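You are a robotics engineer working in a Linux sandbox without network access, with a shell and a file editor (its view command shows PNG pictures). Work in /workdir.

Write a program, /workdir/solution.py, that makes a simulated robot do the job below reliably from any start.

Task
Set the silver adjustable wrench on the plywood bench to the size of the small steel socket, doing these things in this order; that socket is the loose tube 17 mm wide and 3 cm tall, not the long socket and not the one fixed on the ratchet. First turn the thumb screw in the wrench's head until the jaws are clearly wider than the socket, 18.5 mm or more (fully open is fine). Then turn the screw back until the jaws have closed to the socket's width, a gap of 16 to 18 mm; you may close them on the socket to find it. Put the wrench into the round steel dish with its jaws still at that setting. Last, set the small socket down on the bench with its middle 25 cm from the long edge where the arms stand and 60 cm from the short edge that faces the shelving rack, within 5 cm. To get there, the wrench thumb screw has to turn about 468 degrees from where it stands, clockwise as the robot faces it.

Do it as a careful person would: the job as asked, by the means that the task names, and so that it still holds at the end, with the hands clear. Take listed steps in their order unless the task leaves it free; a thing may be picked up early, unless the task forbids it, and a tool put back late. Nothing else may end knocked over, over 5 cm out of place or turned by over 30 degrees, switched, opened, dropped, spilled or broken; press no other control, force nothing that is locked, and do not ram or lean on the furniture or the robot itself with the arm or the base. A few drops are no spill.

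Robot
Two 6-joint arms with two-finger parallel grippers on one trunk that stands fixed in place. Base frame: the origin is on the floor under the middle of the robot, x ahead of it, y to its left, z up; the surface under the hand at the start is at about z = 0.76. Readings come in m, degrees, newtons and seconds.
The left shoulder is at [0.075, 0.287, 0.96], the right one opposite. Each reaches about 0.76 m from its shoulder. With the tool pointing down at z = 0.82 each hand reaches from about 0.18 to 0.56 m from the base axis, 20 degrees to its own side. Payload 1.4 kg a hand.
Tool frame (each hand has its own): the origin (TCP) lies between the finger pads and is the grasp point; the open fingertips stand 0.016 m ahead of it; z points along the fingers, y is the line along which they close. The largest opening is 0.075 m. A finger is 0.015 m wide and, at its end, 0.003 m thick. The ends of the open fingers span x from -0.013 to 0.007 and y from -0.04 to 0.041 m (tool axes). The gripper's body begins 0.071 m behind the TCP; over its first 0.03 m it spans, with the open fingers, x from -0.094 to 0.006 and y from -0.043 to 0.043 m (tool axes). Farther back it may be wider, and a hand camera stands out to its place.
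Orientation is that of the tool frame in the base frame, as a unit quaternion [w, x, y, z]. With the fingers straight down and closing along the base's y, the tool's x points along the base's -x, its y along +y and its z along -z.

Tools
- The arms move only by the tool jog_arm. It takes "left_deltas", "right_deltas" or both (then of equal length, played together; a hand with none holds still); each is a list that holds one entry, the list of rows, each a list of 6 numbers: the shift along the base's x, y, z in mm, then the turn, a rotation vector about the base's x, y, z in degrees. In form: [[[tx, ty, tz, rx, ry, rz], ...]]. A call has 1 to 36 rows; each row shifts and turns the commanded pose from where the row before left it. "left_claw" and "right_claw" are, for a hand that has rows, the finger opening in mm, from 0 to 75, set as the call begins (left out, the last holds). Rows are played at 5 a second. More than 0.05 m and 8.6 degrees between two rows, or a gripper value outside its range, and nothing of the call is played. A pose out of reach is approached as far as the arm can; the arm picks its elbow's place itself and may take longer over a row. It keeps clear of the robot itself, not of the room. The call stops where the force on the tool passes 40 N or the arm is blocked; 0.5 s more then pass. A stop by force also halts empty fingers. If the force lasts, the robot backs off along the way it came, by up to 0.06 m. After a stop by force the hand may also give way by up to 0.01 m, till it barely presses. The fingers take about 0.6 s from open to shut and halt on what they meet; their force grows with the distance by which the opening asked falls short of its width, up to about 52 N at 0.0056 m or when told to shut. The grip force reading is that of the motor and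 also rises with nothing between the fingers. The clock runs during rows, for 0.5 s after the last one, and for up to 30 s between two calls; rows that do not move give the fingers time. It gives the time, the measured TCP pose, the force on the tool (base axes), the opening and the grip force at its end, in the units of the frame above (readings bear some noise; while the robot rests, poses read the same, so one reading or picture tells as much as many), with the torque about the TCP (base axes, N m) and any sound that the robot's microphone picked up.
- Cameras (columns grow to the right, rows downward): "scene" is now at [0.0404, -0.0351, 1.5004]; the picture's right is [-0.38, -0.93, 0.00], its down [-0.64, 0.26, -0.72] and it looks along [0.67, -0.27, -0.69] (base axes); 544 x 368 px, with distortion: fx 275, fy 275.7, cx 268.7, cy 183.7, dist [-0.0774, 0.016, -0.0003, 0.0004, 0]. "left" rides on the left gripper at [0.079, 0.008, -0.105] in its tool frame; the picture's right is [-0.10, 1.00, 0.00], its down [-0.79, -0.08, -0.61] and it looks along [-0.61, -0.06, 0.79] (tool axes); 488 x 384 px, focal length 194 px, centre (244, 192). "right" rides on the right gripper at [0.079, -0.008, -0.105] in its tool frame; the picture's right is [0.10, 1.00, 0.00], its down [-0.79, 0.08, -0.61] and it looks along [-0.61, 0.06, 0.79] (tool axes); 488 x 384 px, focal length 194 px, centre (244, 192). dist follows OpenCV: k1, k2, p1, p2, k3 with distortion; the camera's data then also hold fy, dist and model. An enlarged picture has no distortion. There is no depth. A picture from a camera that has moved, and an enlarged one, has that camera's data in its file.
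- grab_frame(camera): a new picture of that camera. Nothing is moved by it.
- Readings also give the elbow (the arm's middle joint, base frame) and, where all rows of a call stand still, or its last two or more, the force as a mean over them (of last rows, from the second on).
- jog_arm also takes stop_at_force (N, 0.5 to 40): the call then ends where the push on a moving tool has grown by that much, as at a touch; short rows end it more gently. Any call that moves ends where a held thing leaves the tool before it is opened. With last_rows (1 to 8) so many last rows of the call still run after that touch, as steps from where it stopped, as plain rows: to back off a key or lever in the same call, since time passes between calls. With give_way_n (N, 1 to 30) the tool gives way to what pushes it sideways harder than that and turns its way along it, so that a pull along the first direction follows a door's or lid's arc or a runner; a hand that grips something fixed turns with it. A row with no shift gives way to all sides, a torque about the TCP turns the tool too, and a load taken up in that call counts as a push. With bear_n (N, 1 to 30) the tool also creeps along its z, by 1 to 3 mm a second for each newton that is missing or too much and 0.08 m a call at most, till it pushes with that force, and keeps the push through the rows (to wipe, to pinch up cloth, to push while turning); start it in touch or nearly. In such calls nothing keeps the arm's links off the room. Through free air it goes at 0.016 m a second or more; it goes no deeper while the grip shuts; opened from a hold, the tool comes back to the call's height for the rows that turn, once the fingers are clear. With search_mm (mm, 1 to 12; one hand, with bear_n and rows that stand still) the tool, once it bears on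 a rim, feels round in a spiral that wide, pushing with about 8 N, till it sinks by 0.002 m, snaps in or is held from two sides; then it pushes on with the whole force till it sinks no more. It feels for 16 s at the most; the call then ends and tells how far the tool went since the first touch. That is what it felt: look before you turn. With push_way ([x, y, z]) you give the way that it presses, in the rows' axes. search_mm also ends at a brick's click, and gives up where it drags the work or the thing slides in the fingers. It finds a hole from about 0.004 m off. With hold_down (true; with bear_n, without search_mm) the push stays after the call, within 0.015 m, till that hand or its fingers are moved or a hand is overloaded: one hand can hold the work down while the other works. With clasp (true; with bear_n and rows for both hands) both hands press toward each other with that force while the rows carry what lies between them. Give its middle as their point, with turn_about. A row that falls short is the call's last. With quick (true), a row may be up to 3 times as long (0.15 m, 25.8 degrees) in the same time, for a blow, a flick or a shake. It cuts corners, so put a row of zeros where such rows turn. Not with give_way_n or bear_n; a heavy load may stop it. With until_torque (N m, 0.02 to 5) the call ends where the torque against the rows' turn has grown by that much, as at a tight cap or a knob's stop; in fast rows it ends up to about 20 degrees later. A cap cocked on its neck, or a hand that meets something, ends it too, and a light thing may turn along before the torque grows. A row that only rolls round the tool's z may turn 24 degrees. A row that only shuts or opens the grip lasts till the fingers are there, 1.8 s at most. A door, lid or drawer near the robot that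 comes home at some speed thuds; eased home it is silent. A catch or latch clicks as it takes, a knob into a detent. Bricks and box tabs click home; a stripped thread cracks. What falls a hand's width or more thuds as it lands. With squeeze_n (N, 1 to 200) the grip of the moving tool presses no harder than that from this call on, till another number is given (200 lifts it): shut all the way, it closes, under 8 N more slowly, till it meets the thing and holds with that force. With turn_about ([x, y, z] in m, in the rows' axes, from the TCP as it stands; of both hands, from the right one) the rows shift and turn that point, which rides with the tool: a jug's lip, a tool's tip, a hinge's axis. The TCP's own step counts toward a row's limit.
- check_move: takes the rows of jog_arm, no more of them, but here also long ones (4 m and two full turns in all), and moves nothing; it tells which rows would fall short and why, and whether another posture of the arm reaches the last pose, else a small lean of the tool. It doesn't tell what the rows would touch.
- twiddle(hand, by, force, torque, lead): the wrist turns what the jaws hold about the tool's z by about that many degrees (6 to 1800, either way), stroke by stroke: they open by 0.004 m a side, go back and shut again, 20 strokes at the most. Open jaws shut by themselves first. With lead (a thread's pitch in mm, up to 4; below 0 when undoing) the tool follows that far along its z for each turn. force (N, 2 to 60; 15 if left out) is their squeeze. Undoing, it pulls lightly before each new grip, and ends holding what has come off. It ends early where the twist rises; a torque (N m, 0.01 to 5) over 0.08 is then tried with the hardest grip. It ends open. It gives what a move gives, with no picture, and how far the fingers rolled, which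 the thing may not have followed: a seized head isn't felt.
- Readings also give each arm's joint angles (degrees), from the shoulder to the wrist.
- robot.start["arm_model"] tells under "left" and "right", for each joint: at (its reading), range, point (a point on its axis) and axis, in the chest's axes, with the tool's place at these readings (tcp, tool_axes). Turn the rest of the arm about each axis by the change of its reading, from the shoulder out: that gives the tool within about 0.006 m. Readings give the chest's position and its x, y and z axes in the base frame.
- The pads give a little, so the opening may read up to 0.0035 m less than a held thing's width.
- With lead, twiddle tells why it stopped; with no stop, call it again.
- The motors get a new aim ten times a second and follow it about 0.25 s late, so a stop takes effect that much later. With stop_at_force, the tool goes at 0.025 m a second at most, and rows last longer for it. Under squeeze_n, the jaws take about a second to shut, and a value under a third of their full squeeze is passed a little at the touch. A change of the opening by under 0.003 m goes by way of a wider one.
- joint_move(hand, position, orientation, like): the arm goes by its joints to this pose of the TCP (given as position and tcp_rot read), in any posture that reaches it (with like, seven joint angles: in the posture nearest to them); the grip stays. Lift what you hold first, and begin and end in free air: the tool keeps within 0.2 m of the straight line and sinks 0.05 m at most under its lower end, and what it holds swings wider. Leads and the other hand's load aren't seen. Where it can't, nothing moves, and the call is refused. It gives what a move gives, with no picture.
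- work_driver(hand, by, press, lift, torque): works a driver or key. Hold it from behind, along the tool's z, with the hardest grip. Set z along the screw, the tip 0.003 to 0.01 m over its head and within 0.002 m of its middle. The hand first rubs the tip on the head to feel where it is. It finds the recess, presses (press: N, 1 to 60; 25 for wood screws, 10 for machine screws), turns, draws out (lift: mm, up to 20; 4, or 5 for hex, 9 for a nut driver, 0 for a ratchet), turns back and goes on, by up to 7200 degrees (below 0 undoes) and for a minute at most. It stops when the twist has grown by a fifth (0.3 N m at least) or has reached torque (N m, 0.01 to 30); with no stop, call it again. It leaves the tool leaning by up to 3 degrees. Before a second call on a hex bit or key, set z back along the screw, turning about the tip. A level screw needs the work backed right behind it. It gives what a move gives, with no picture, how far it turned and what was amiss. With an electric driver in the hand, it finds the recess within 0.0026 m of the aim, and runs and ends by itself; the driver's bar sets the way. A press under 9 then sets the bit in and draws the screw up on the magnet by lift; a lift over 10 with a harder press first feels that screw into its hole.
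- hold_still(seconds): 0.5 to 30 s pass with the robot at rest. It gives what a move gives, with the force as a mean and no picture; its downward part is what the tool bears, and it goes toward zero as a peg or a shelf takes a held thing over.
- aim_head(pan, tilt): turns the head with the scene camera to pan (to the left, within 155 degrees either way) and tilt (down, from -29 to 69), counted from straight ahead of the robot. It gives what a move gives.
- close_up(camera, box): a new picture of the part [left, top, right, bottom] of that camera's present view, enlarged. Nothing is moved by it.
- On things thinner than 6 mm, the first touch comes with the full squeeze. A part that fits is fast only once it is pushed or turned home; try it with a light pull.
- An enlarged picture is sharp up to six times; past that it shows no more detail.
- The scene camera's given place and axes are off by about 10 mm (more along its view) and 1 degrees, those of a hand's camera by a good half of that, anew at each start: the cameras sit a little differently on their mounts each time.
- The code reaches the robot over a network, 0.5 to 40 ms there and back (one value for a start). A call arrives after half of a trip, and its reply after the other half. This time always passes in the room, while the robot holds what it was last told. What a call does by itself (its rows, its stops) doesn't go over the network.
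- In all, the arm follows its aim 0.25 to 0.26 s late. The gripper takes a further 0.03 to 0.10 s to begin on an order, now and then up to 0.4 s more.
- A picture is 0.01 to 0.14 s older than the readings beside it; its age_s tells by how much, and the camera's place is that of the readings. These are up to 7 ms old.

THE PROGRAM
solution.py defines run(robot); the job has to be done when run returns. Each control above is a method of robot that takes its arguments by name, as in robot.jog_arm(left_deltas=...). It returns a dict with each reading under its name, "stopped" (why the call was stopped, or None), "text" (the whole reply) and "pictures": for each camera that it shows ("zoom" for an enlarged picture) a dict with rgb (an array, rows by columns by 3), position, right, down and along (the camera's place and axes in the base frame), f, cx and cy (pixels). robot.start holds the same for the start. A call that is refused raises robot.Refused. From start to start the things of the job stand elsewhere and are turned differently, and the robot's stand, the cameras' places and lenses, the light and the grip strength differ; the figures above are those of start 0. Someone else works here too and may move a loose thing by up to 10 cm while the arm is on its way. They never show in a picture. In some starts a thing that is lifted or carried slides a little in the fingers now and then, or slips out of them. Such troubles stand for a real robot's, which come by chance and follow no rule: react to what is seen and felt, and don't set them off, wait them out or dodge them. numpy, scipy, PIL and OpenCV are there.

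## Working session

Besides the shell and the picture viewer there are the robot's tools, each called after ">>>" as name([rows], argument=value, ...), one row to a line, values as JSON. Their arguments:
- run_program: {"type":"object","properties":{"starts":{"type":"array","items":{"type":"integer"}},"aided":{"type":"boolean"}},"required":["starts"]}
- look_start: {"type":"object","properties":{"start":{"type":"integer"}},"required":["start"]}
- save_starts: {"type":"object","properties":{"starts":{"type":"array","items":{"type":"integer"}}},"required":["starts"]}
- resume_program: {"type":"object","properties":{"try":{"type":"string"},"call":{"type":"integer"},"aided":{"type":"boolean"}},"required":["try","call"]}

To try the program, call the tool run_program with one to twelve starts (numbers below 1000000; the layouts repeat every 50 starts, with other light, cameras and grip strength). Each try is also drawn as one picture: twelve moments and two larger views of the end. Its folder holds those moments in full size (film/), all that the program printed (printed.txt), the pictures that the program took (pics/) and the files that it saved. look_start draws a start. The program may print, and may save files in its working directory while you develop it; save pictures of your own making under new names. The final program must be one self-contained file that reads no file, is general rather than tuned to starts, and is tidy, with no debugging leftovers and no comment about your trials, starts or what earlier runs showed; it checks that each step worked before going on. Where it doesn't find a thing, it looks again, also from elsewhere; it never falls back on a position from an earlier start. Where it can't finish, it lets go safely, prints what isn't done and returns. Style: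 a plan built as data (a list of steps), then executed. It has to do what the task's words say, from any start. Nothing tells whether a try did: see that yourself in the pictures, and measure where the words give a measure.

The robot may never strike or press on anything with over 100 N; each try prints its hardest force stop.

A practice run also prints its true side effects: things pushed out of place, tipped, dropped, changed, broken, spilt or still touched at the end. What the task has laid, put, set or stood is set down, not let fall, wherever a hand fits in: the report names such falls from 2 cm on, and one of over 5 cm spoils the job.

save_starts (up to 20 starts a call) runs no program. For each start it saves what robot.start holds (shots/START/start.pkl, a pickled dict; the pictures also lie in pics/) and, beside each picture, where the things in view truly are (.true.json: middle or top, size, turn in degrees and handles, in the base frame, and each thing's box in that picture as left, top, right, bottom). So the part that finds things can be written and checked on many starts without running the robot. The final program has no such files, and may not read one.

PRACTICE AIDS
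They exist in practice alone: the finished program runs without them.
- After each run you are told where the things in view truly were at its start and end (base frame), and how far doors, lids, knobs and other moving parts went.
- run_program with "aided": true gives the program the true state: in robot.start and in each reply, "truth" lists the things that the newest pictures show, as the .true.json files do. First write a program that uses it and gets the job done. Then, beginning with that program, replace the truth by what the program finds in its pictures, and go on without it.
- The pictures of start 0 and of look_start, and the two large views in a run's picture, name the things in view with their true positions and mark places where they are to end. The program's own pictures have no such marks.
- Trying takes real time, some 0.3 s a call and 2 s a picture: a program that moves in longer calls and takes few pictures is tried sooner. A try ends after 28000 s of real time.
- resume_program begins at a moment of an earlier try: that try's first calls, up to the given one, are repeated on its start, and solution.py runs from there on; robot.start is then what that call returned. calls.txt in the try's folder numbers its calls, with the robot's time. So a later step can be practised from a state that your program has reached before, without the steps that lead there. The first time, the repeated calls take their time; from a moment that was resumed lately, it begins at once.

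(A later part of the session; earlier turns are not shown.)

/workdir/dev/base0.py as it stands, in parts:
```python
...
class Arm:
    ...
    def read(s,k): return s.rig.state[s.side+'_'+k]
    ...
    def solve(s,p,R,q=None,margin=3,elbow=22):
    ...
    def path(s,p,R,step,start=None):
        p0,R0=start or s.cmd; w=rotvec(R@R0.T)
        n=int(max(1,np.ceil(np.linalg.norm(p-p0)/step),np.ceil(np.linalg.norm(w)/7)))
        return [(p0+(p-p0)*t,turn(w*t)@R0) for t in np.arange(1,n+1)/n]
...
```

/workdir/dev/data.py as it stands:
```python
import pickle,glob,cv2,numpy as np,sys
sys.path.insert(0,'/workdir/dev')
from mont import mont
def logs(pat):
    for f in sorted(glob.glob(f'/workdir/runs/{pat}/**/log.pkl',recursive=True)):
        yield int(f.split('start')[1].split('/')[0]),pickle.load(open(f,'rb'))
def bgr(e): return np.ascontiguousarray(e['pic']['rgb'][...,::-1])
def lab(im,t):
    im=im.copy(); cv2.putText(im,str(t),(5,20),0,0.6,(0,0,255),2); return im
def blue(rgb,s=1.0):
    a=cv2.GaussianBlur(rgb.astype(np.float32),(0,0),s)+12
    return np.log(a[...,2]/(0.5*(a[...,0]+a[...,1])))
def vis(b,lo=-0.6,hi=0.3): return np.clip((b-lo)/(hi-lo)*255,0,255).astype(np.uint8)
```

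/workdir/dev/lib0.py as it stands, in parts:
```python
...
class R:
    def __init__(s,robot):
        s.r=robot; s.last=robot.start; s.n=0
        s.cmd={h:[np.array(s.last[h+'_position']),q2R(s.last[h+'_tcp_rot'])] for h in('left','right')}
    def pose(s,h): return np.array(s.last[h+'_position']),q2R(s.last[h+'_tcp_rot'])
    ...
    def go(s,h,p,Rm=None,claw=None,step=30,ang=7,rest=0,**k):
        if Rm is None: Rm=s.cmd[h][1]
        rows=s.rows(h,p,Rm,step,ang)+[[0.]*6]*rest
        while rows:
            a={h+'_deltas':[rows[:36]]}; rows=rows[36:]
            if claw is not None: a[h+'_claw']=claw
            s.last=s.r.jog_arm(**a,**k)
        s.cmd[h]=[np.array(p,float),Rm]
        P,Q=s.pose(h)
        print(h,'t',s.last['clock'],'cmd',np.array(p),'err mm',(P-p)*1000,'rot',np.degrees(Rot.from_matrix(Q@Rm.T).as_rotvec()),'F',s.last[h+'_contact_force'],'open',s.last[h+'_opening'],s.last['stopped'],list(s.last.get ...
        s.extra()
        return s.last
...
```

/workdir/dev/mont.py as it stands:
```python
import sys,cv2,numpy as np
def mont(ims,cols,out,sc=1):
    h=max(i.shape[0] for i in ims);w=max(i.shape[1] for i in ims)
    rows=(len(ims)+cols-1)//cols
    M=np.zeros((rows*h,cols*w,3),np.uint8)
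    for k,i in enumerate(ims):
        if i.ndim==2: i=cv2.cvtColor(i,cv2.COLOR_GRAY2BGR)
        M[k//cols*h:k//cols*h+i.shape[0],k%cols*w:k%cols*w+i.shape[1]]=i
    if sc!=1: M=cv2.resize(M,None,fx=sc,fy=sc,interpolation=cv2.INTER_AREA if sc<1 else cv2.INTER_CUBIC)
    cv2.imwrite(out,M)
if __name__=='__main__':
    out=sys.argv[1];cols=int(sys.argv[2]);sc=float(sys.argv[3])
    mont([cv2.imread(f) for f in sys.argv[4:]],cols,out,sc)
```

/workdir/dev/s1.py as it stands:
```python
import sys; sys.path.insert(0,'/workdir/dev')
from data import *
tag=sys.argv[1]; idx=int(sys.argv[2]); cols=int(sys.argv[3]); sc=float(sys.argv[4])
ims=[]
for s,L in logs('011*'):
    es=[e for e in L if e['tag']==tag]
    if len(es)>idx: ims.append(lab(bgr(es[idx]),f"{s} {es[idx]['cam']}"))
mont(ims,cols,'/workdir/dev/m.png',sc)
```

View /workdir/dev/m.png

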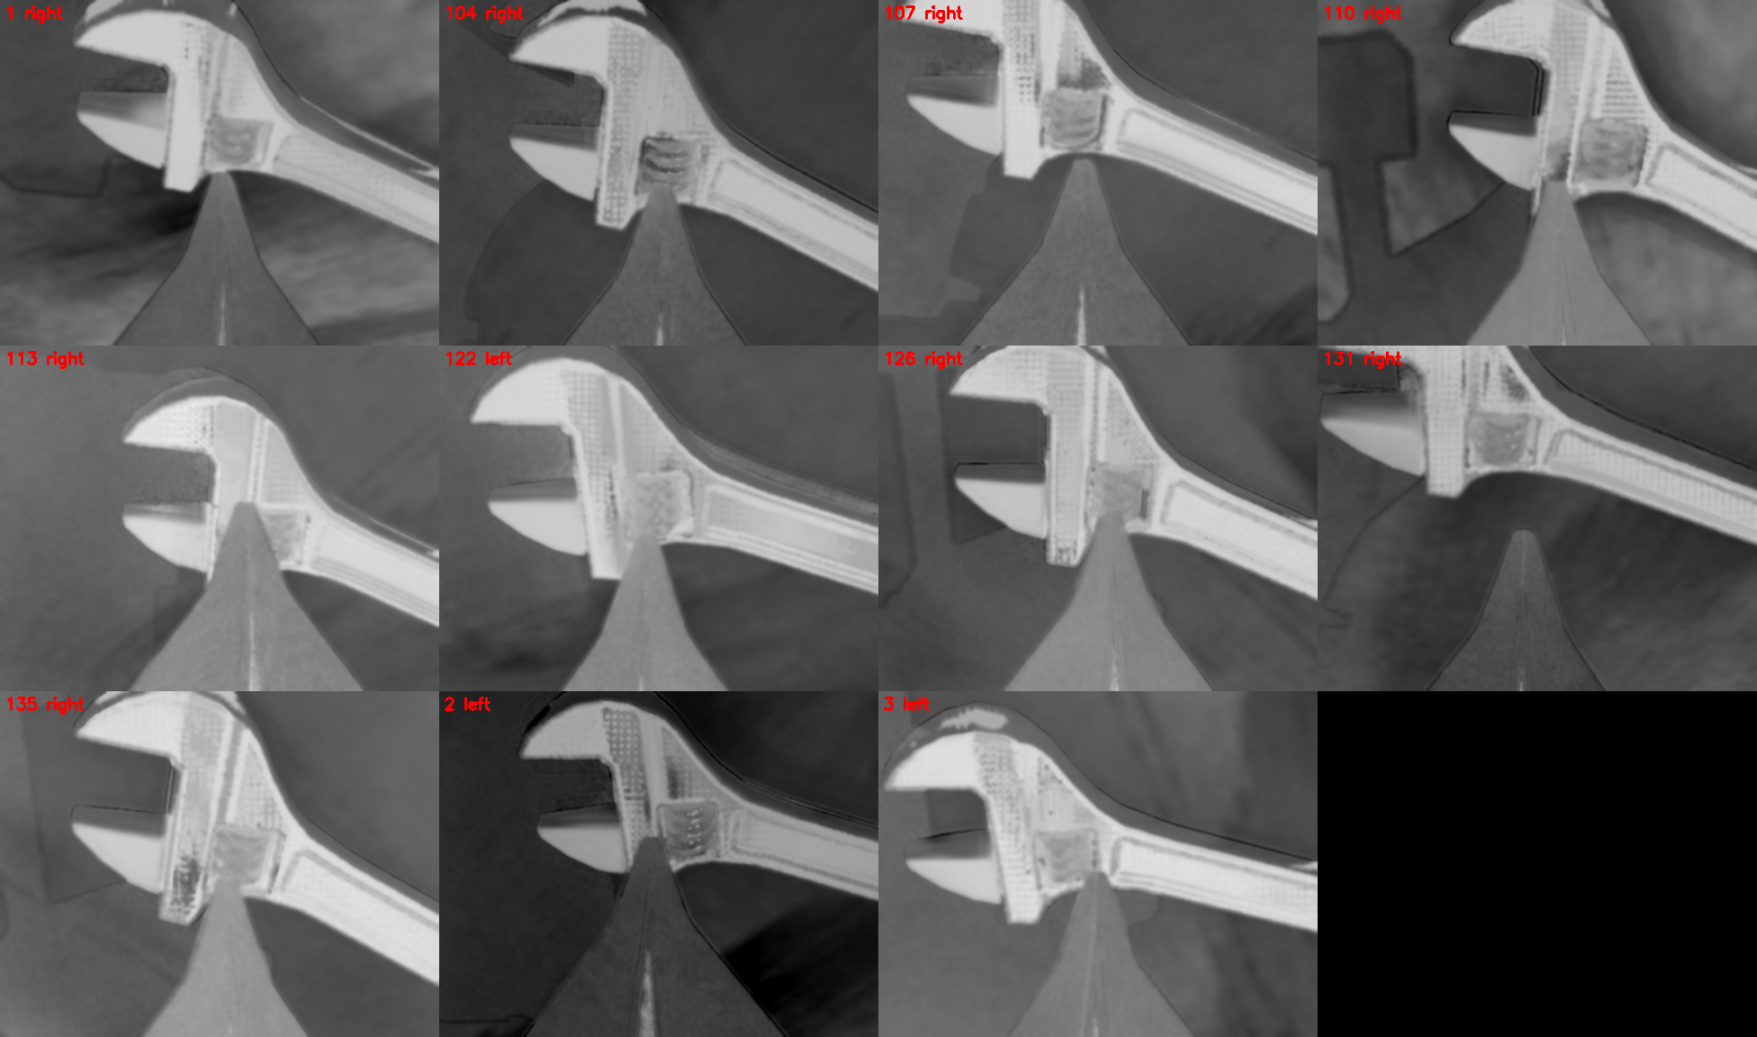

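```bash
cd /workdir && python3 dev/s1.py grasp25 0 4 0.9
```

```text
(no output)
```

View /workdir/dev/m.png

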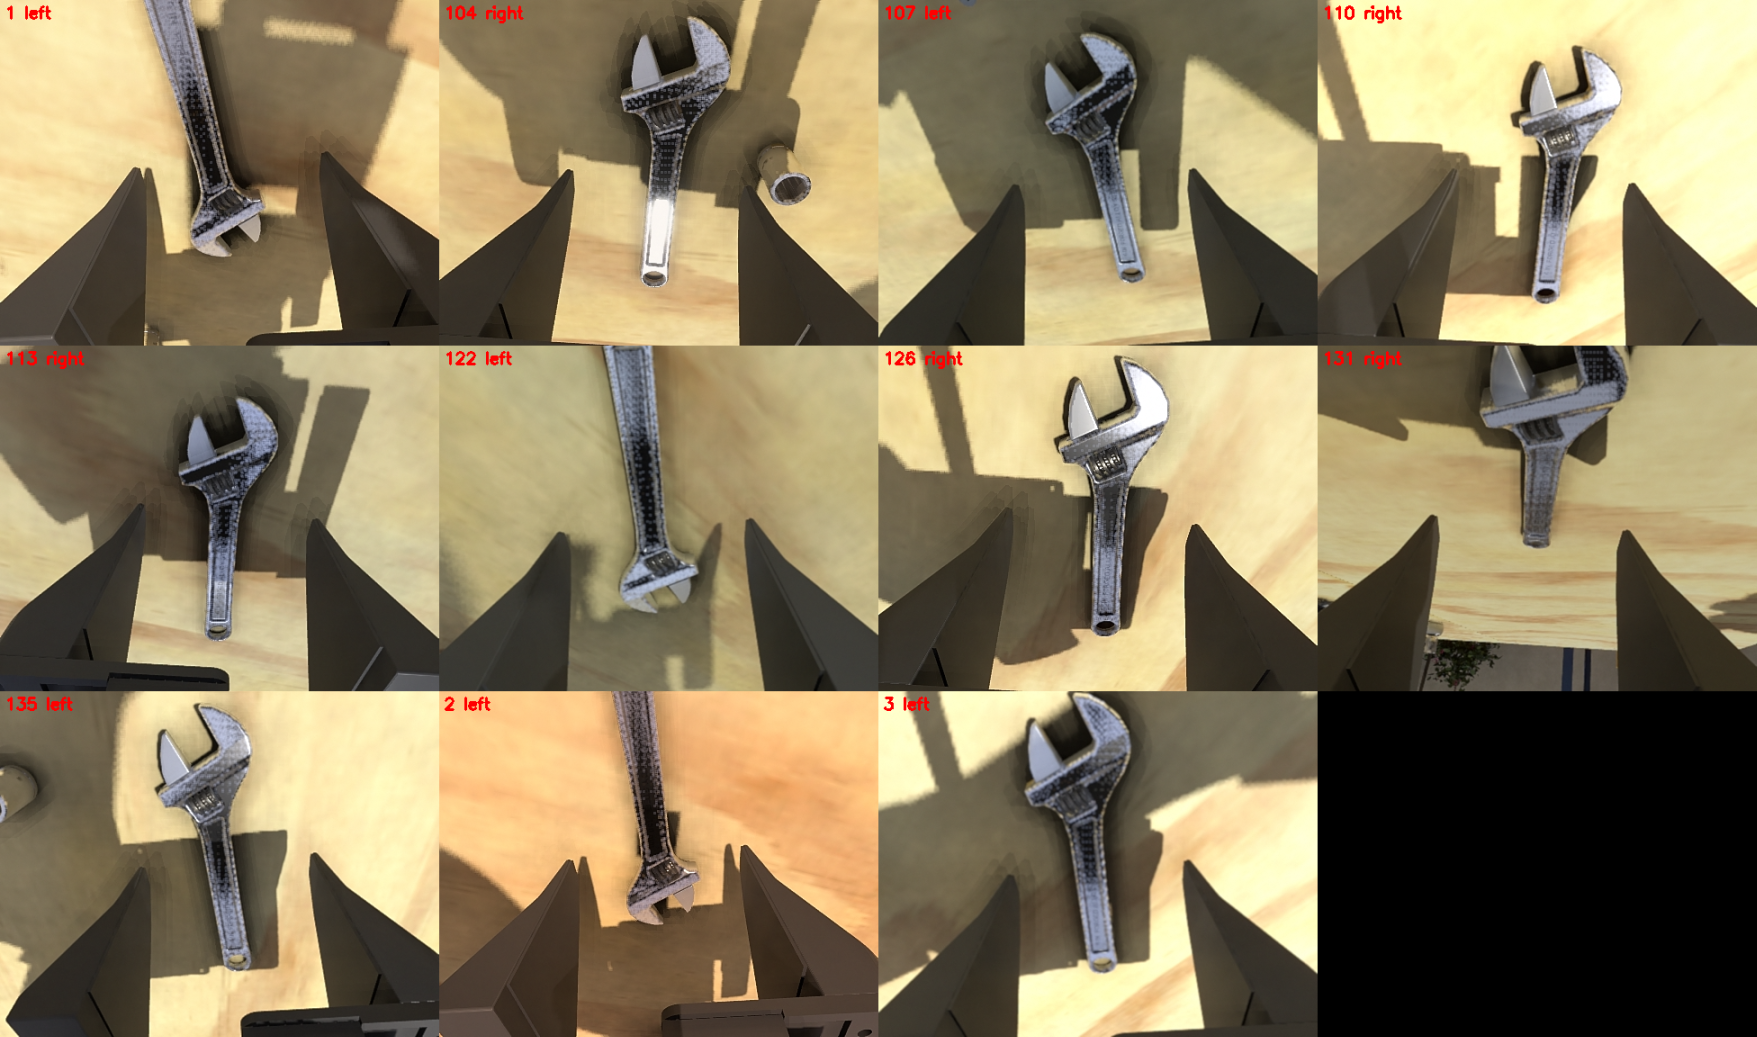

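```bash
cd /workdir && cat > dev/vis1.py <<'E'
import sys; sys.path.insert(0,'/workdir/dev')
from data import *
exec(open('/workdir/dev/base0.py').read())
BENCH=0.76
class View:
    def __init__(s,pic,blur=1.0):
        s.origin=np.array(pic['position'],float)
        s.axes=np.array([pic['right'],pic['down'],pic['along']],float)
        s.focal=np.array([pic['f'],pic.get('fy',pic['f'])]); s.centre=np.array([pic['cx'],pic['cy']])-0.5
        s.dist=pic.get('dist',[0,0])
        rgb=cv2.GaussianBlur(pic['rgb'].astype(np.float32),(0,0),blur)+12
        s.steel=np.log(2*rgb[...,2]/(rgb[...,0]+rgb[...,1])); s.light=np.log(rgb[...,:2].mean(2))
        s.clear=np.ones_like(s.steel); s.rgb=pic['rgb']
    def project(s,P):
        d=(np.asarray(P)-s.origin)@s.axes.T
        xy=d[...,:2]/np.maximum(d[...,2:],1e-3); r2=np.minimum((xy**2).sum(-1,keepdims=True),2.5)
        return s.centre+s.focal*xy*(1+s.dist[0]*r2+s.dist[1]*r2*r2)
def sample(img,uv):
    uv=np.clip(uv,-9,9999).astype(np.float32)
    return cv2.remap(img,uv[...,0],uv[...,1],cv2.INTER_LINEAR,borderValue=0)
def overhead(views,lo,hi,res,z,ch='steel'):
    gx,gy=np.meshgrid(np.arange(lo[0],hi[0],res),np.arange(lo[1],hi[1],res))
    P=np.dstack([gx,gy,np.full_like(gx,z)]); tot=0;n=0
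    for v in views:
        uv=v.project(P); w=sample(v.clear,uv)>0.99
        tot=tot+w*sample(getattr(v,ch),uv); n=n+w
    return (tot/np.maximum(n,1)).astype(np.float32),n>0
E
python3 - <<'E'
exec(open('/workdir/dev/vis1.py').read())
ims=[];ims2=[]
for s,L in logs('011*'):
    V=[View(e['pic']) for e in L if e['tag']=='tile']
    m,ok=overhead(V,(0.15,-0.48),(0.85,0.40),0.0015,0.77)
    ims.append(lab(cv2.cvtColor(vis(m).T[::-1,::-1].copy(),cv2.COLOR_GRAY2BGR),s))
mont(ims,4,'/workdir/dev/m.png',0.8)
E
```

```text
(no output)
```

View /workdir/dev/m.png

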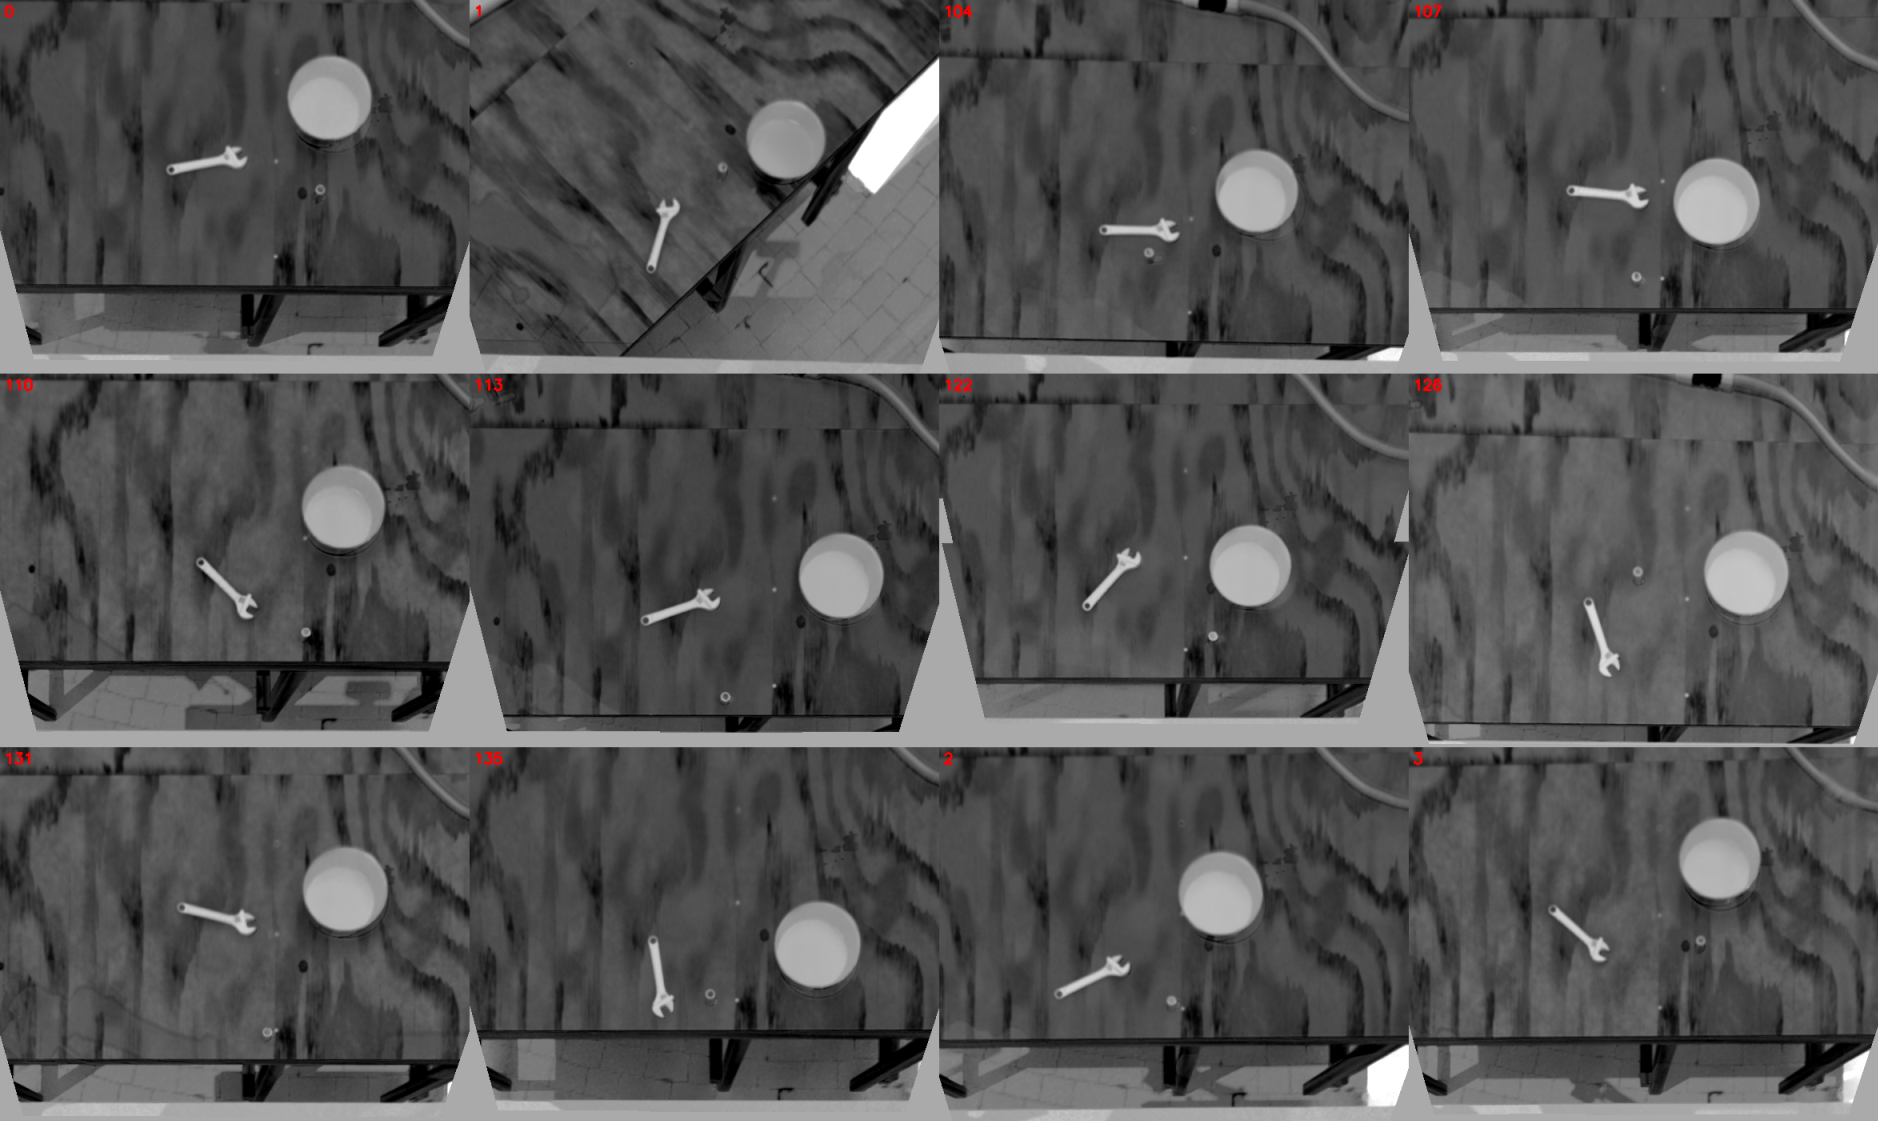

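```bash
cd /workdir && python3 - <<'E'
exec(open('/workdir/dev/vis1.py').read())
ims=[]
for s,L in logs('011*'):
    if s not in (0,1,104,122,2,126): continue
    for k in (0,2):
        e=[e for e in L if e['tag']=='bench'][k]
        v=View(e['pic'])
        gx,gy=np.meshgrid(np.arange(-0.2,1.3,0.004),np.arange(-0.7,1.1,0.004))
        P=np.dstack([gx,gy,np.full_like(gx,0.76)])
        m=sample(bgr(e),v.project(P))
        ims.append(lab(m.transpose(1,0,2)[::-1,::-1].copy(),s))
mont(ims,4,'/workdir/dev/m.png',1)
E
```

```text
(no output)
```

View /workdir/dev/m.png

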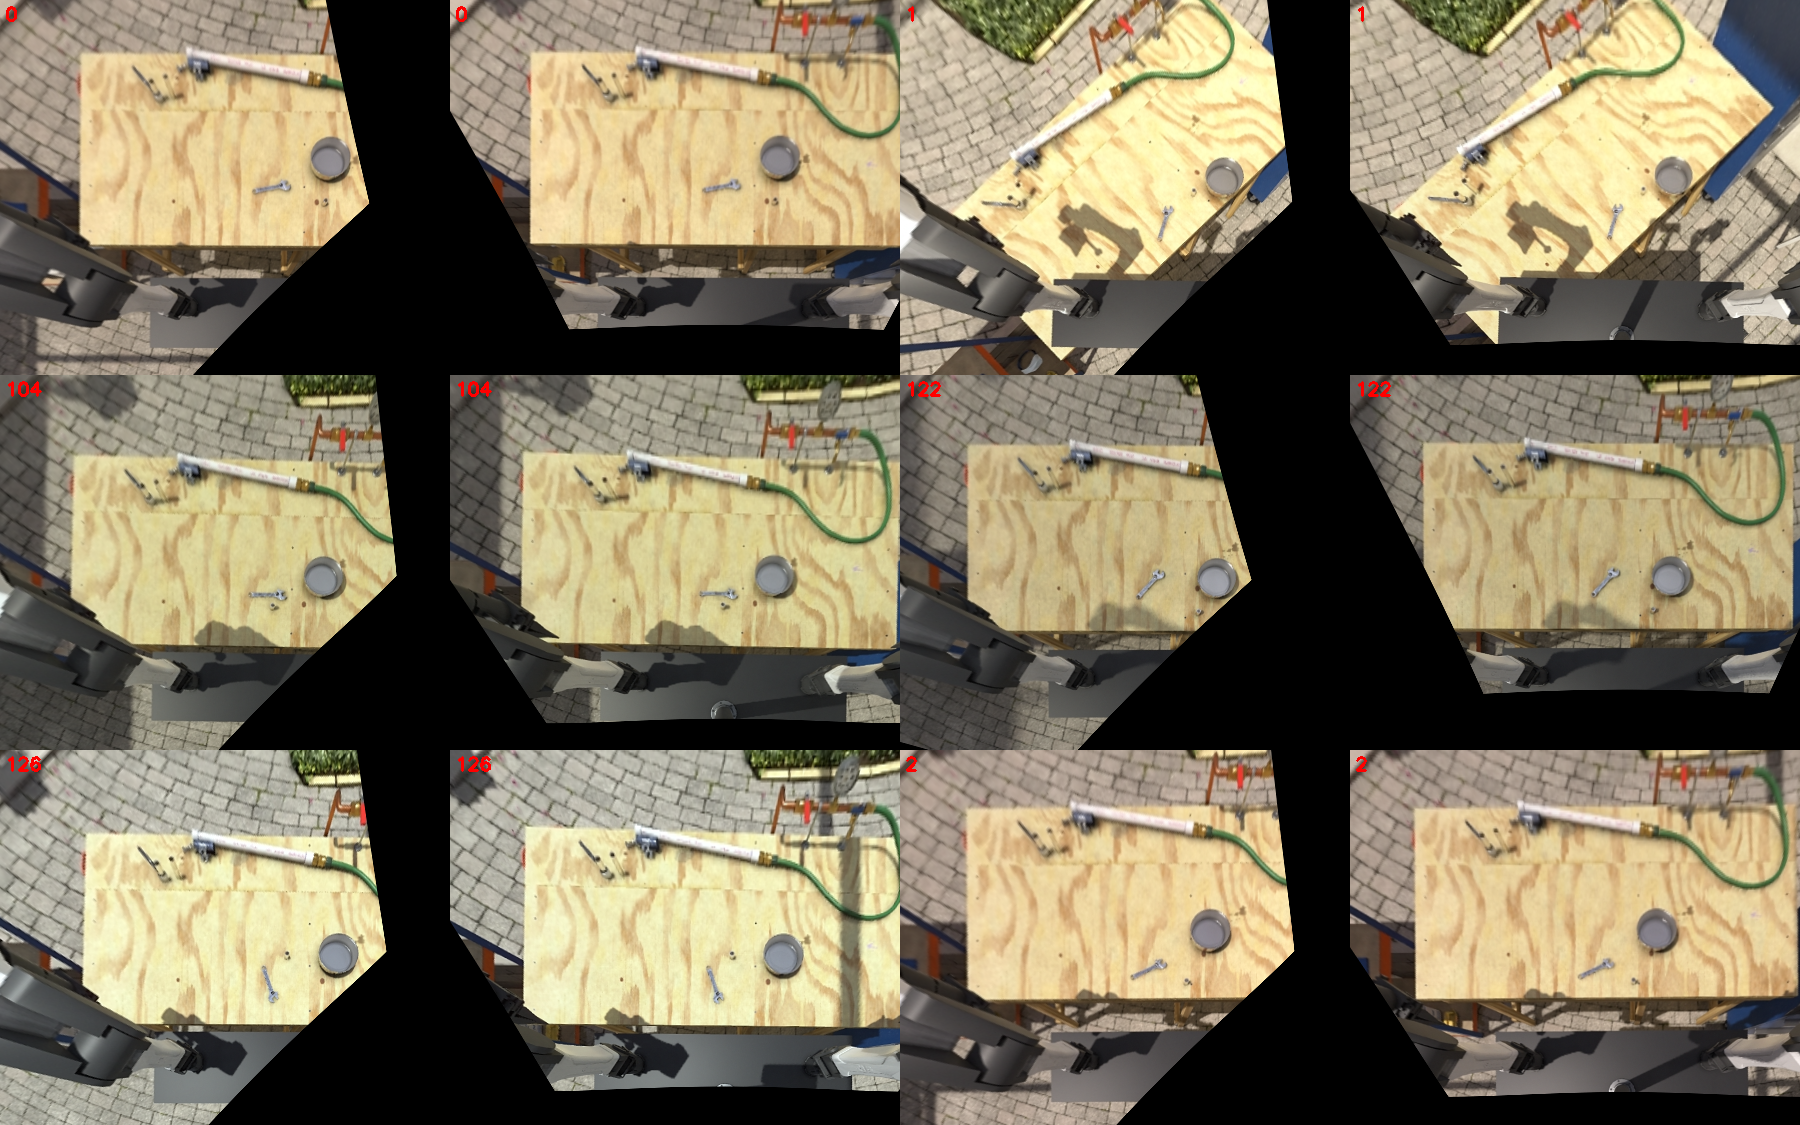

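```bash
cd /workdir && cat > dev/vis2.py <<'E'
exec(open('/workdir/dev/vis1.py').read())
def segments(corners,step):
    """short directed pieces along a polyline, N x 2 x 3"""
    out=[]
    for a,b in zip(corners[:-1],corners[1:]):
        n=step if isinstance(step,int) else max(1,round(np.linalg.norm(np.subtract(b,a))/step))
        p=np.linspace(a,b,n+1); out.append(np.stack([p[:-1],p[1:]],1))
    return np.concatenate(out)
def normals(view,pieces):
    ends=view.project(pieces); t=ends[:,1]-ends[:,0]
    t/=np.linalg.norm(t,axis=1,keepdims=True)+1e-9
    return ends.mean(1),np.stack([-t[:,1],t[:,0]],1)
def edges(view,image,mid,out,reach,full):
    s=np.linspace(-reach,reach,25); h=max(1.0,reach/8)
    uv=mid[:,None]+s[:,None]*out[:,None]
    drop=np.maximum(sample(image,uv-h*out[:,None])-sample(image,uv+h*out[:,None]),0)
    seen=(sample(view.clear,uv[:,[0,12,24]]+np.array([-h,0,h])[:,None]*out[:,None])>0.99).all(1)
    best=(drop*(1-0.5*(s/reach)**2)).argmax(1)
    near=np.abs(s-s[best,None])<=2*h
    peak=drop[np.arange(len(mid)),best]
    w=np.maximum(drop-0.6*peak[:,None],0)*near+1e-9
    return (w*s).sum(1)/w.sum(1),np.minimum(peak/full,1)*seen,seen
def fit_outline(view,image,shape,guess,spread,reaches,full=0.1,start=None):
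    guess=np.array(guess,float);spread=np.array(spread,float)
    x=np.zeros(len(guess)) if start is None else (start-guess)/spread
    at=lambda x:view.project(shape(guess+x*spread).mean(1))
    for reach in reaches:
        mid,out=normals(view,shape(guess+x*spread))
        off,strength,seen=edges(view,image,mid,out,reach,full)
        Jm=np.stack([((at(x+d)-mid)*out).sum(1)/0.01 for d in np.eye(len(x))*0.01],1)
        d=np.zeros(len(x))
        for soft in (reach,reach/2,reach/4,reach/4):
            w=strength**2/(1+((off-Jm@d)/soft)**2)**2/(reach/2)**2
            d=np.linalg.solve(Jm.T@(w[:,None]*Jm)+np.eye(len(x)),Jm.T@(w*off)-x)
        x=x+d
    res=off-Jm@d
    good=(np.abs(res)<reach/2)&(strength>0.4)
    return guess+x*spread,good,seen,res,strength
def tool_pose(e):
    st=e['state'];c=e['cam'];w,x,y,z=st[c+'_tcp_rot']
    return np.array(st[c+'_position']),Rotation.from_quat([x,y,z,w]).as_matrix(),st[c+'_opening']
def draw(view,pieces,im=None,col=(0,0,255),good=None):
    im=np.ascontiguousarray(view.rgb[...,::-1]).copy() if im is None else im
    for k,u in enumerate(view.project(pieces.mean(1))):
        c=col if good is None else ((0,200,0) if good[k] else (0,0,255))
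        if np.abs(u).max()<5000: cv2.circle(im,tuple(np.round(u*8).astype(int)),6,c,-1,cv2.LINE_AA,3)
    return im
E
python3 - <<'E'
exec(open('/workdir/dev/vis2.py').read())
# back-project finger pictures on the plane x=0.006 (front) and y=w/2 (inner) to read off the shape
ims=[]
for s,L in logs('011*'):
    if s not in (107,110,131,135): continue
    e=[e for e in L if e['tag']=='stroke14'][1]
    p,R,w=tool_pose(e);v=View(e['pic'])
    print(s,e['cam'],(v.origin-p)@R,w)
    gy,gz=np.meshgrid(np.arange(-0.05,0.05,0.00025),np.arange(0.03,-0.07,-0.00025))
    P=np.dstack([np.full_like(gy,0.006),gy,gz])@R.T+p
    im=sample(bgr(e),v.project(P))
    im[::40]=(0,0,255);im[:,::40]=(0,0,255);ims.append(im)
    e=[e for e in L if e['tag']=='grasp70'][0]
    p,R,w=tool_pose(e);v=View(e['pic'])
    gx,gz=np.meshgrid(np.arange(-0.07,0.03,0.00025),np.arange(0.03,-0.07,-0.00025))
    P=np.dstack([gx,np.full_like(gx,w/2),gz])@R.T+p
    im=sample(cv2.convertScaleAbs(bgr(e),alpha=2),v.project(P))
    im[::40]=(0,0,255);im[:,::40]=(0,0,255);ims.append(im)
mont(ims,4,'/workdir/dev/m.png',1)
E
```

```text
107 right [ 0.0788 -0.0074 -0.1043] 0.0
110 right [ 0.0793 -0.0081 -0.1046] 0.0
131 right [ 0.0792 -0.0083 -0.1044] 0.0001
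135 right [ 0.0783 -0.0076 -0.1043] 0.0
```

View /workdir/dev/m.png

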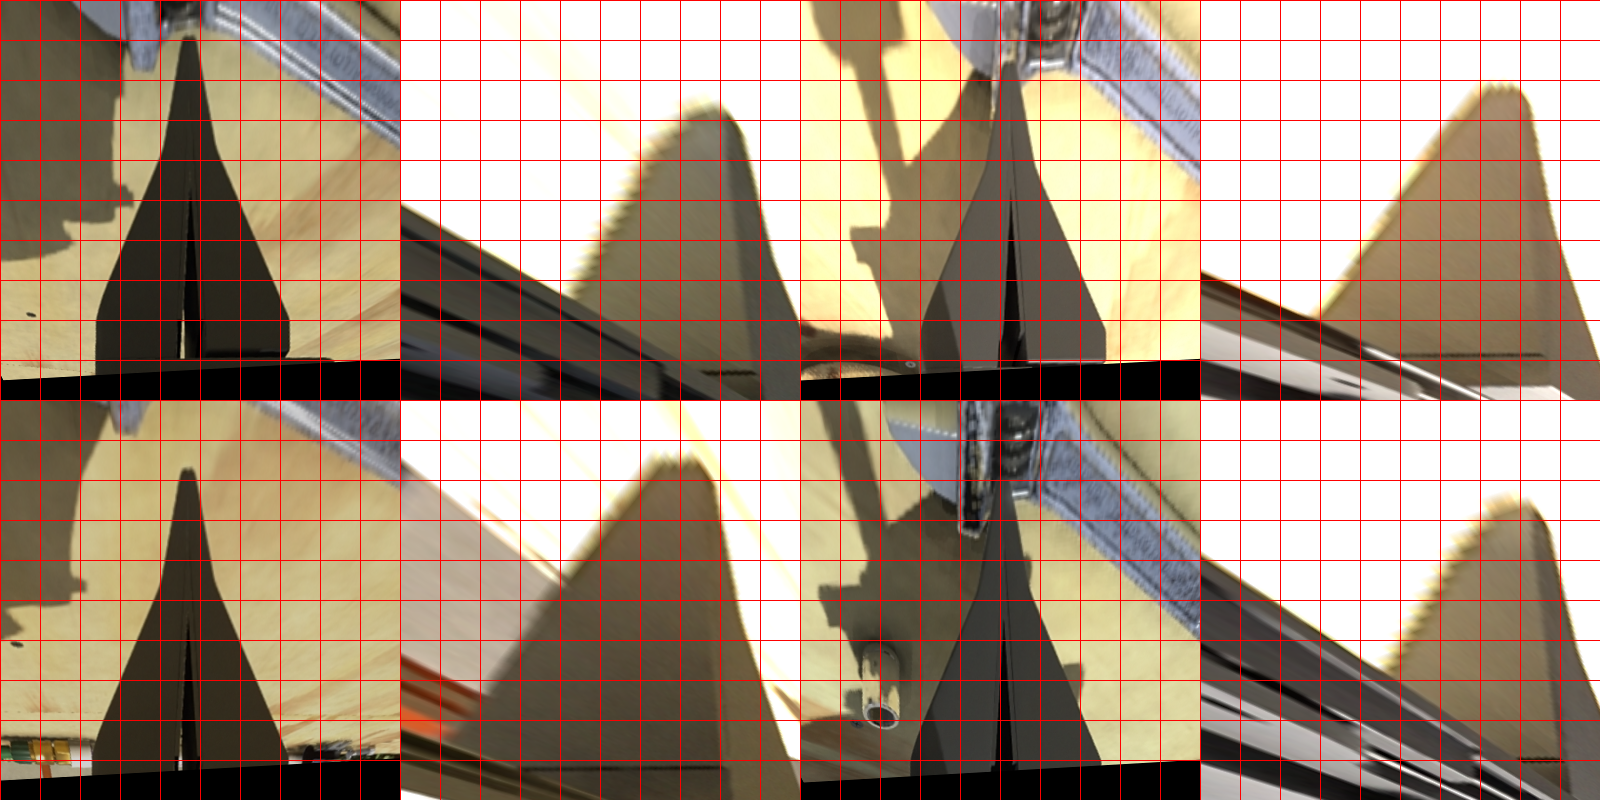

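```bash
cd /workdir && cat > dev/fb.py <<'E'
exec(open('/workdir/dev/vis2.py').read())
from scipy.optimize import least_squares
# shape: tipw, kneey, kneez, basey(z=-40), rear x at tip, rear x at z=-25, knee x, base x
S0=np.array([2,6.5,-10,18.5,-4,-34,6,6.])
def finger_pieces(w,S):
    t,ky,kz,by,r0,r1,kx,bx=S
    front=[(6,0,16),(6,t,16),(kx,ky,kz),(bx,by,-40)]
    line=([(r1,0,-25),(r0,0,16)] if w>0.03 else [])
    out=[]
    for sg in (1,-1):
        parts=[segments(np.array(front[:2],float),2),segments(np.array(front[1:],float),12)]
        if line: parts.append(segments(np.array(line,float),16))
        P=np.concatenate(parts)/1000+[0,w/2,0]; P[...,1]*=sg
        out.append(P[:,::-sg])
    return np.concatenate(out)
D={}
for s,L in logs('011*'):
    for e in L:
        if e['tag'] in('grasp70','grasp25','stroke14','socket80','socket40') and e['pic']['f']>200:
            D.setdefault((s,e['cam']),[]).append(e)
ims=[];OBS=[]
for key,es in D.items():
    for e in es:
        p,R,w=tool_pose(e);v=View(e['pic'],0.8)
        sh=lambda x:(finger_pieces(w,S0)-x)@R.T+p
        k=v.focal[0]/194
        # coarse: grid over image shifts
        mid,out=normals(v,sh(np.zeros(3)))
        g=np.arange(-16,16.1,1.)*k; sc=np.zeros((len(g),len(g)))
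        for i,dy in enumerate(g):
            uv=mid[None]+np.stack([g,g*0+dy],1)[:,None]
            sc[i]=np.clip(sample(v.light,uv+out*k)-sample(v.light,uv-out*k),-0.3,0.3).mean(1)
        i,j=np.unravel_index(sc.argmax(),sc.shape)
        x0=-(g[j]*v.axes[0]+g[i]*v.axes[1])*0.14/v.focal[0]@R
        x,good,seen,res,st=fit_outline(v,-v.light,sh,[0,0,0],[0.006]*3,np.array([4,3,2,1.5,1.5])*k,0.3,start=x0)
        P=sh(x);mid,out=normals(v,P);off,st,seen=edges(v,-v.light,mid,out,1.5*k,0.3)
        OBS.append((key,v,p,R,w,mid+off[:,None]*out,out,st*seen/k,x))
        print(key,e['tag'],round(k,1),w,(v.axes@R@x*1000).round(2),round(sc.max(),2),good.sum(),seen.sum(),np.median(np.abs(res[seen])).round(2))
        if len(ims)<24: ims.append(draw(v,P,good=good))
mont(ims[::2],4,'/workdir/dev/m.png',0.9)
pickle.dump([(k,dict(origin=v.origin,axes=v.axes,focal=v.focal,centre=v.centre),*r) for k,v,*r in OBS],open('/workdir/dev/fobs.pkl','wb'))
E
python3 dev/fb.py | head -70
```

```text
(0, 'right') socket80 2.4 0.075 [ 0.26 -2.85 -1.16] 0.23 65 74 0.43
(0, 'right') socket40 4.1 0.075 [ 0.92 -4.24  0.37] 0.07 13 24 1.86
(1, 'left') grasp70 1.9 0.0745 [-3.96  6.14  5.58] 0.18 78 84 0.49
(1, 'left') grasp25 1.9 0.0745 [-3.66  6.    4.64] 0.19 76 84 0.44
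(1, 'right') stroke14 4.4 0.0 [ 0.15  0.3  -5.02] 0.25 40 43 0.59
(1, 'right') stroke14 1.9 0.0 [ 0.14  0.15 -5.97] 0.3 48 52 0.56
(1, 'right') socket80 2.4 0.0751 [-0.62  1.98 -7.63] 0.2 76 81 0.52
(1, 'right') socket40 4.1 0.0751 [1.83 1.86 0.84] 0.06 14 25 1.09
(104, 'right') grasp70 1.9 0.0747 [-0.12  0.43 -2.69] 0.28 74 84 0.46
(104, 'right') grasp25 1.9 0.0747 [-0.38 -0.08 -2.79] 0.28 75 84 0.44
(104, 'right') stroke14 4.4 0.0 [ 0.32 -1.17 -2.02] 0.2 35 41 0.37
(104, 'right') stroke14 1.9 0.0 [ 0.63 -1.28 -3.75] 0.25 42 52 0.37
(104, 'right') socket80 2.4 0.0748 [ 0.01  0.79 -3.  ] 0.26 71 78 0.59
(104, 'right') socket40 4.1 0.0748 [-0.07 -1.11 -2.67] 0.07 19 28 1.12
(107, 'left') grasp70 1.9 0.0748 [-3.7  -0.5  -2.68] 0.29 80 84 0.42
(107, 'left') grasp25 1.9 0.0748 [-3.55 -0.43 -3.16] 0.29 79 84 0.44
(107, 'right') stroke14 4.4 0.0 [ 2.68  2.32 -1.48] 0.26 43 45 0.44
(107, 'right') stroke14 1.9 0.0 [ 2.69  2.35 -3.14] 0.3 47 52 0.35
(107, 'right') socket80 2.4 0.075 [ 2.41  3.92 -1.4 ] 0.25 69 78 0.44
(107, 'right') socket40 4.1 0.075 [ 2.94  2.57 -1.92] 0.1 19 26 0.96
(110, 'right') grasp70 1.9 0.0749 [-3.1   0.74 -3.98] 0.24 76 84 0.36
(110, 'right') grasp25 1.9 0.0749 [-3.18  0.99 -3.86] 0.23 76 84 0.38
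(110, 'right') stroke14 4.4 0.0 [-2.51 -1.13 -2.06] 0.21 38 41 0.71
(110, 'right') stroke14 1.9 0.0 [-2.47 -1.03 -3.04] 0.27 49 52 0.43
(110, 'right') socket80 2.4 0.0749 [-2.82  1.   -3.83] 0.2 63 79 0.74
(110, 'right') socket40 4.1 0.0749 [-2.17 -0.44 -1.79] 0.06 17 28 0.93
(113, 'right') grasp70 1.9 0.0748 [-3.7   5.13 -6.23] 0.23 80 84 0.46
(113, 'right') grasp25 1.9 0.0748 [-3.48  5.22 -6.42] 0.22 79 84 0.49
(113, 'right') stroke14 4.4 0.0 [-3.9   2.5  -1.11] 0.21 41 45 0.76
(113, 'right') stroke14 1.9 0.0 [-3.98  2.52 -1.9 ] 0.25 47 52 0.47
(113, 'right') socket80 2.4 0.0749 [-4.04  4.87 -6.26] 0.21 75 81 0.65
(113, 'right') socket40 4.1 0.0749 [-5.37  3.98 -0.23] 0.07 19 31 0.53
(122, 'left') grasp70 1.9 0.0746 [ 0.89 -1.75  5.85] 0.18 61 84 0.45
(122, 'left') grasp25 1.9 0.0746 [ 1.01 -1.47  5.93] 0.19 64 84 0.38
(122, 'left') stroke14 4.4 0.0001 [ 1.25 -4.97  1.  ] 0.21 35 39 0.56
(122, 'left') stroke14 1.9 0.0001 [ 1.33 -5.3   0.8 ] 0.28 43 52 0.35
(122, 'right') socket80 2.4 0.0751 [3.45 6.08 1.86] 0.21 68 76 0.47
(122, 'right') socket40 4.1 0.0751 [3.4  6.95 0.8 ] 0.07 20 26 0.6
(126, 'right') grasp70 1.9 0.075 [-2.17  2.51  2.6 ] 0.26 76 84 0.43
(126, 'right') grasp25 1.9 0.075 [-1.33  1.9   2.51] 0.25 74 84 0.49
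(126, 'right') stroke14 4.4 0.0002 [-1.76  0.7  -0.2 ] 0.18 37 43 0.68
(126, 'right') stroke14 1.9 0.0002 [-1.74  0.69 -1.4 ] 0.22 45 52 0.43
(126, 'right') socket80 2.4 0.0745 [-1.75  2.42  2.55] 0.23 67 75 0.61
(126, 'right') socket40 4.1 0.0745 [-1.7   1.07  2.59] 0.07 20 26 1.12
(131, 'right') grasp70 1.9 0.0749 [ 2.56 -0.41  7.09] 0.19 73 84 0.36
(131, 'right') grasp25 1.9 0.0749 [ 2.35 -0.65  7.11] 0.19 76 84 0.41
(131, 'right') stroke14 4.4 0.0001 [ 3.15 -2.43  2.54] 0.24 36 39 0.34
(131, 'right') stroke14 1.9 0.0001 [ 3.21 -2.37 -0.86] 0.3 48 52 0.18
(131, 'right') socket80 2.4 0.0745 [ 2.82 -0.42  7.2 ] 0.15 61 71 0.41
(131, 'right') socket40 4.1 0.0745 [ 1.18 -1.29 -0.36] 0.04 9 28 2.0
(135, 'left') grasp70 1.9 0.075 [-4.52  3.2  -7.7 ] 0.21 79 84 0.29
(135, 'left') grasp25 1.9 0.075 [-4.92  3.52 -8.14] 0.2 78 84 0.37
(135, 'right') stroke14 4.4 0.0 [-0.75 -4.09  1.46] 0.18 32 37 0.42
(135, 'right') stroke14 1.9 0.0 [-0.76 -4.05  0.29] 0.25 45 52 0.22
(135, 'right') socket80 2.4 0.0752 [-0.22 -1.38  4.58] 0.16 58 71 0.58
(135, 'right') socket40 4.1 0.0752 [-0.22 -0.99  3.55] 0.05 14 24 0.92
(2, 'left') grasp70 1.9 0.0749 [-0.33  5.86 -5.51] 0.21 78 84 0.41
(2, 'left') grasp25 1.9 0.0749 [-0.11  5.44 -5.09] 0.18 66 84 0.54
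(2, 'left') stroke14 4.4 0.0 [ 2.34  3.89 -2.98] 0.2 45 49 0.97
(2, 'left') stroke14 1.9 0.0 [ 2.41  3.86 -3.49] 0.22 46 52 0.49
(2, 'right') socket80 2.4 0.0749 [ 1.27 -1.15  0.92] 0.24 64 74 0.41
(2, 'right') socket40 4.1 0.0749 [ 1.47 -2.17  1.1 ] 0.07 18 25 1.13
(3, 'left') grasp70 1.9 0.075 [-0.2   0.26 -2.41] 0.29 80 84 0.31
(3, 'left') grasp25 1.9 0.075 [-0.19  0.34 -2.2 ] 0.28 76 84 0.27
(3, 'left') stroke14 4.4 0.0005 [ 0.82 -2.23 -2.26] 0.17 32 41 1.72
(3, 'left') stroke14 1.9 0.0005 [ 0.98 -2.26 -1.82] 0.21 33 52 0.91
(3, 'right') socket80 2.4 0.0751 [ 9.03  5.01 -2.82] 0.16 40 75 0.92
(3, 'right') socket40 4.1 0.0751 [ 9.16  4.96 -1.22] 0.08 21 24 0.35
```

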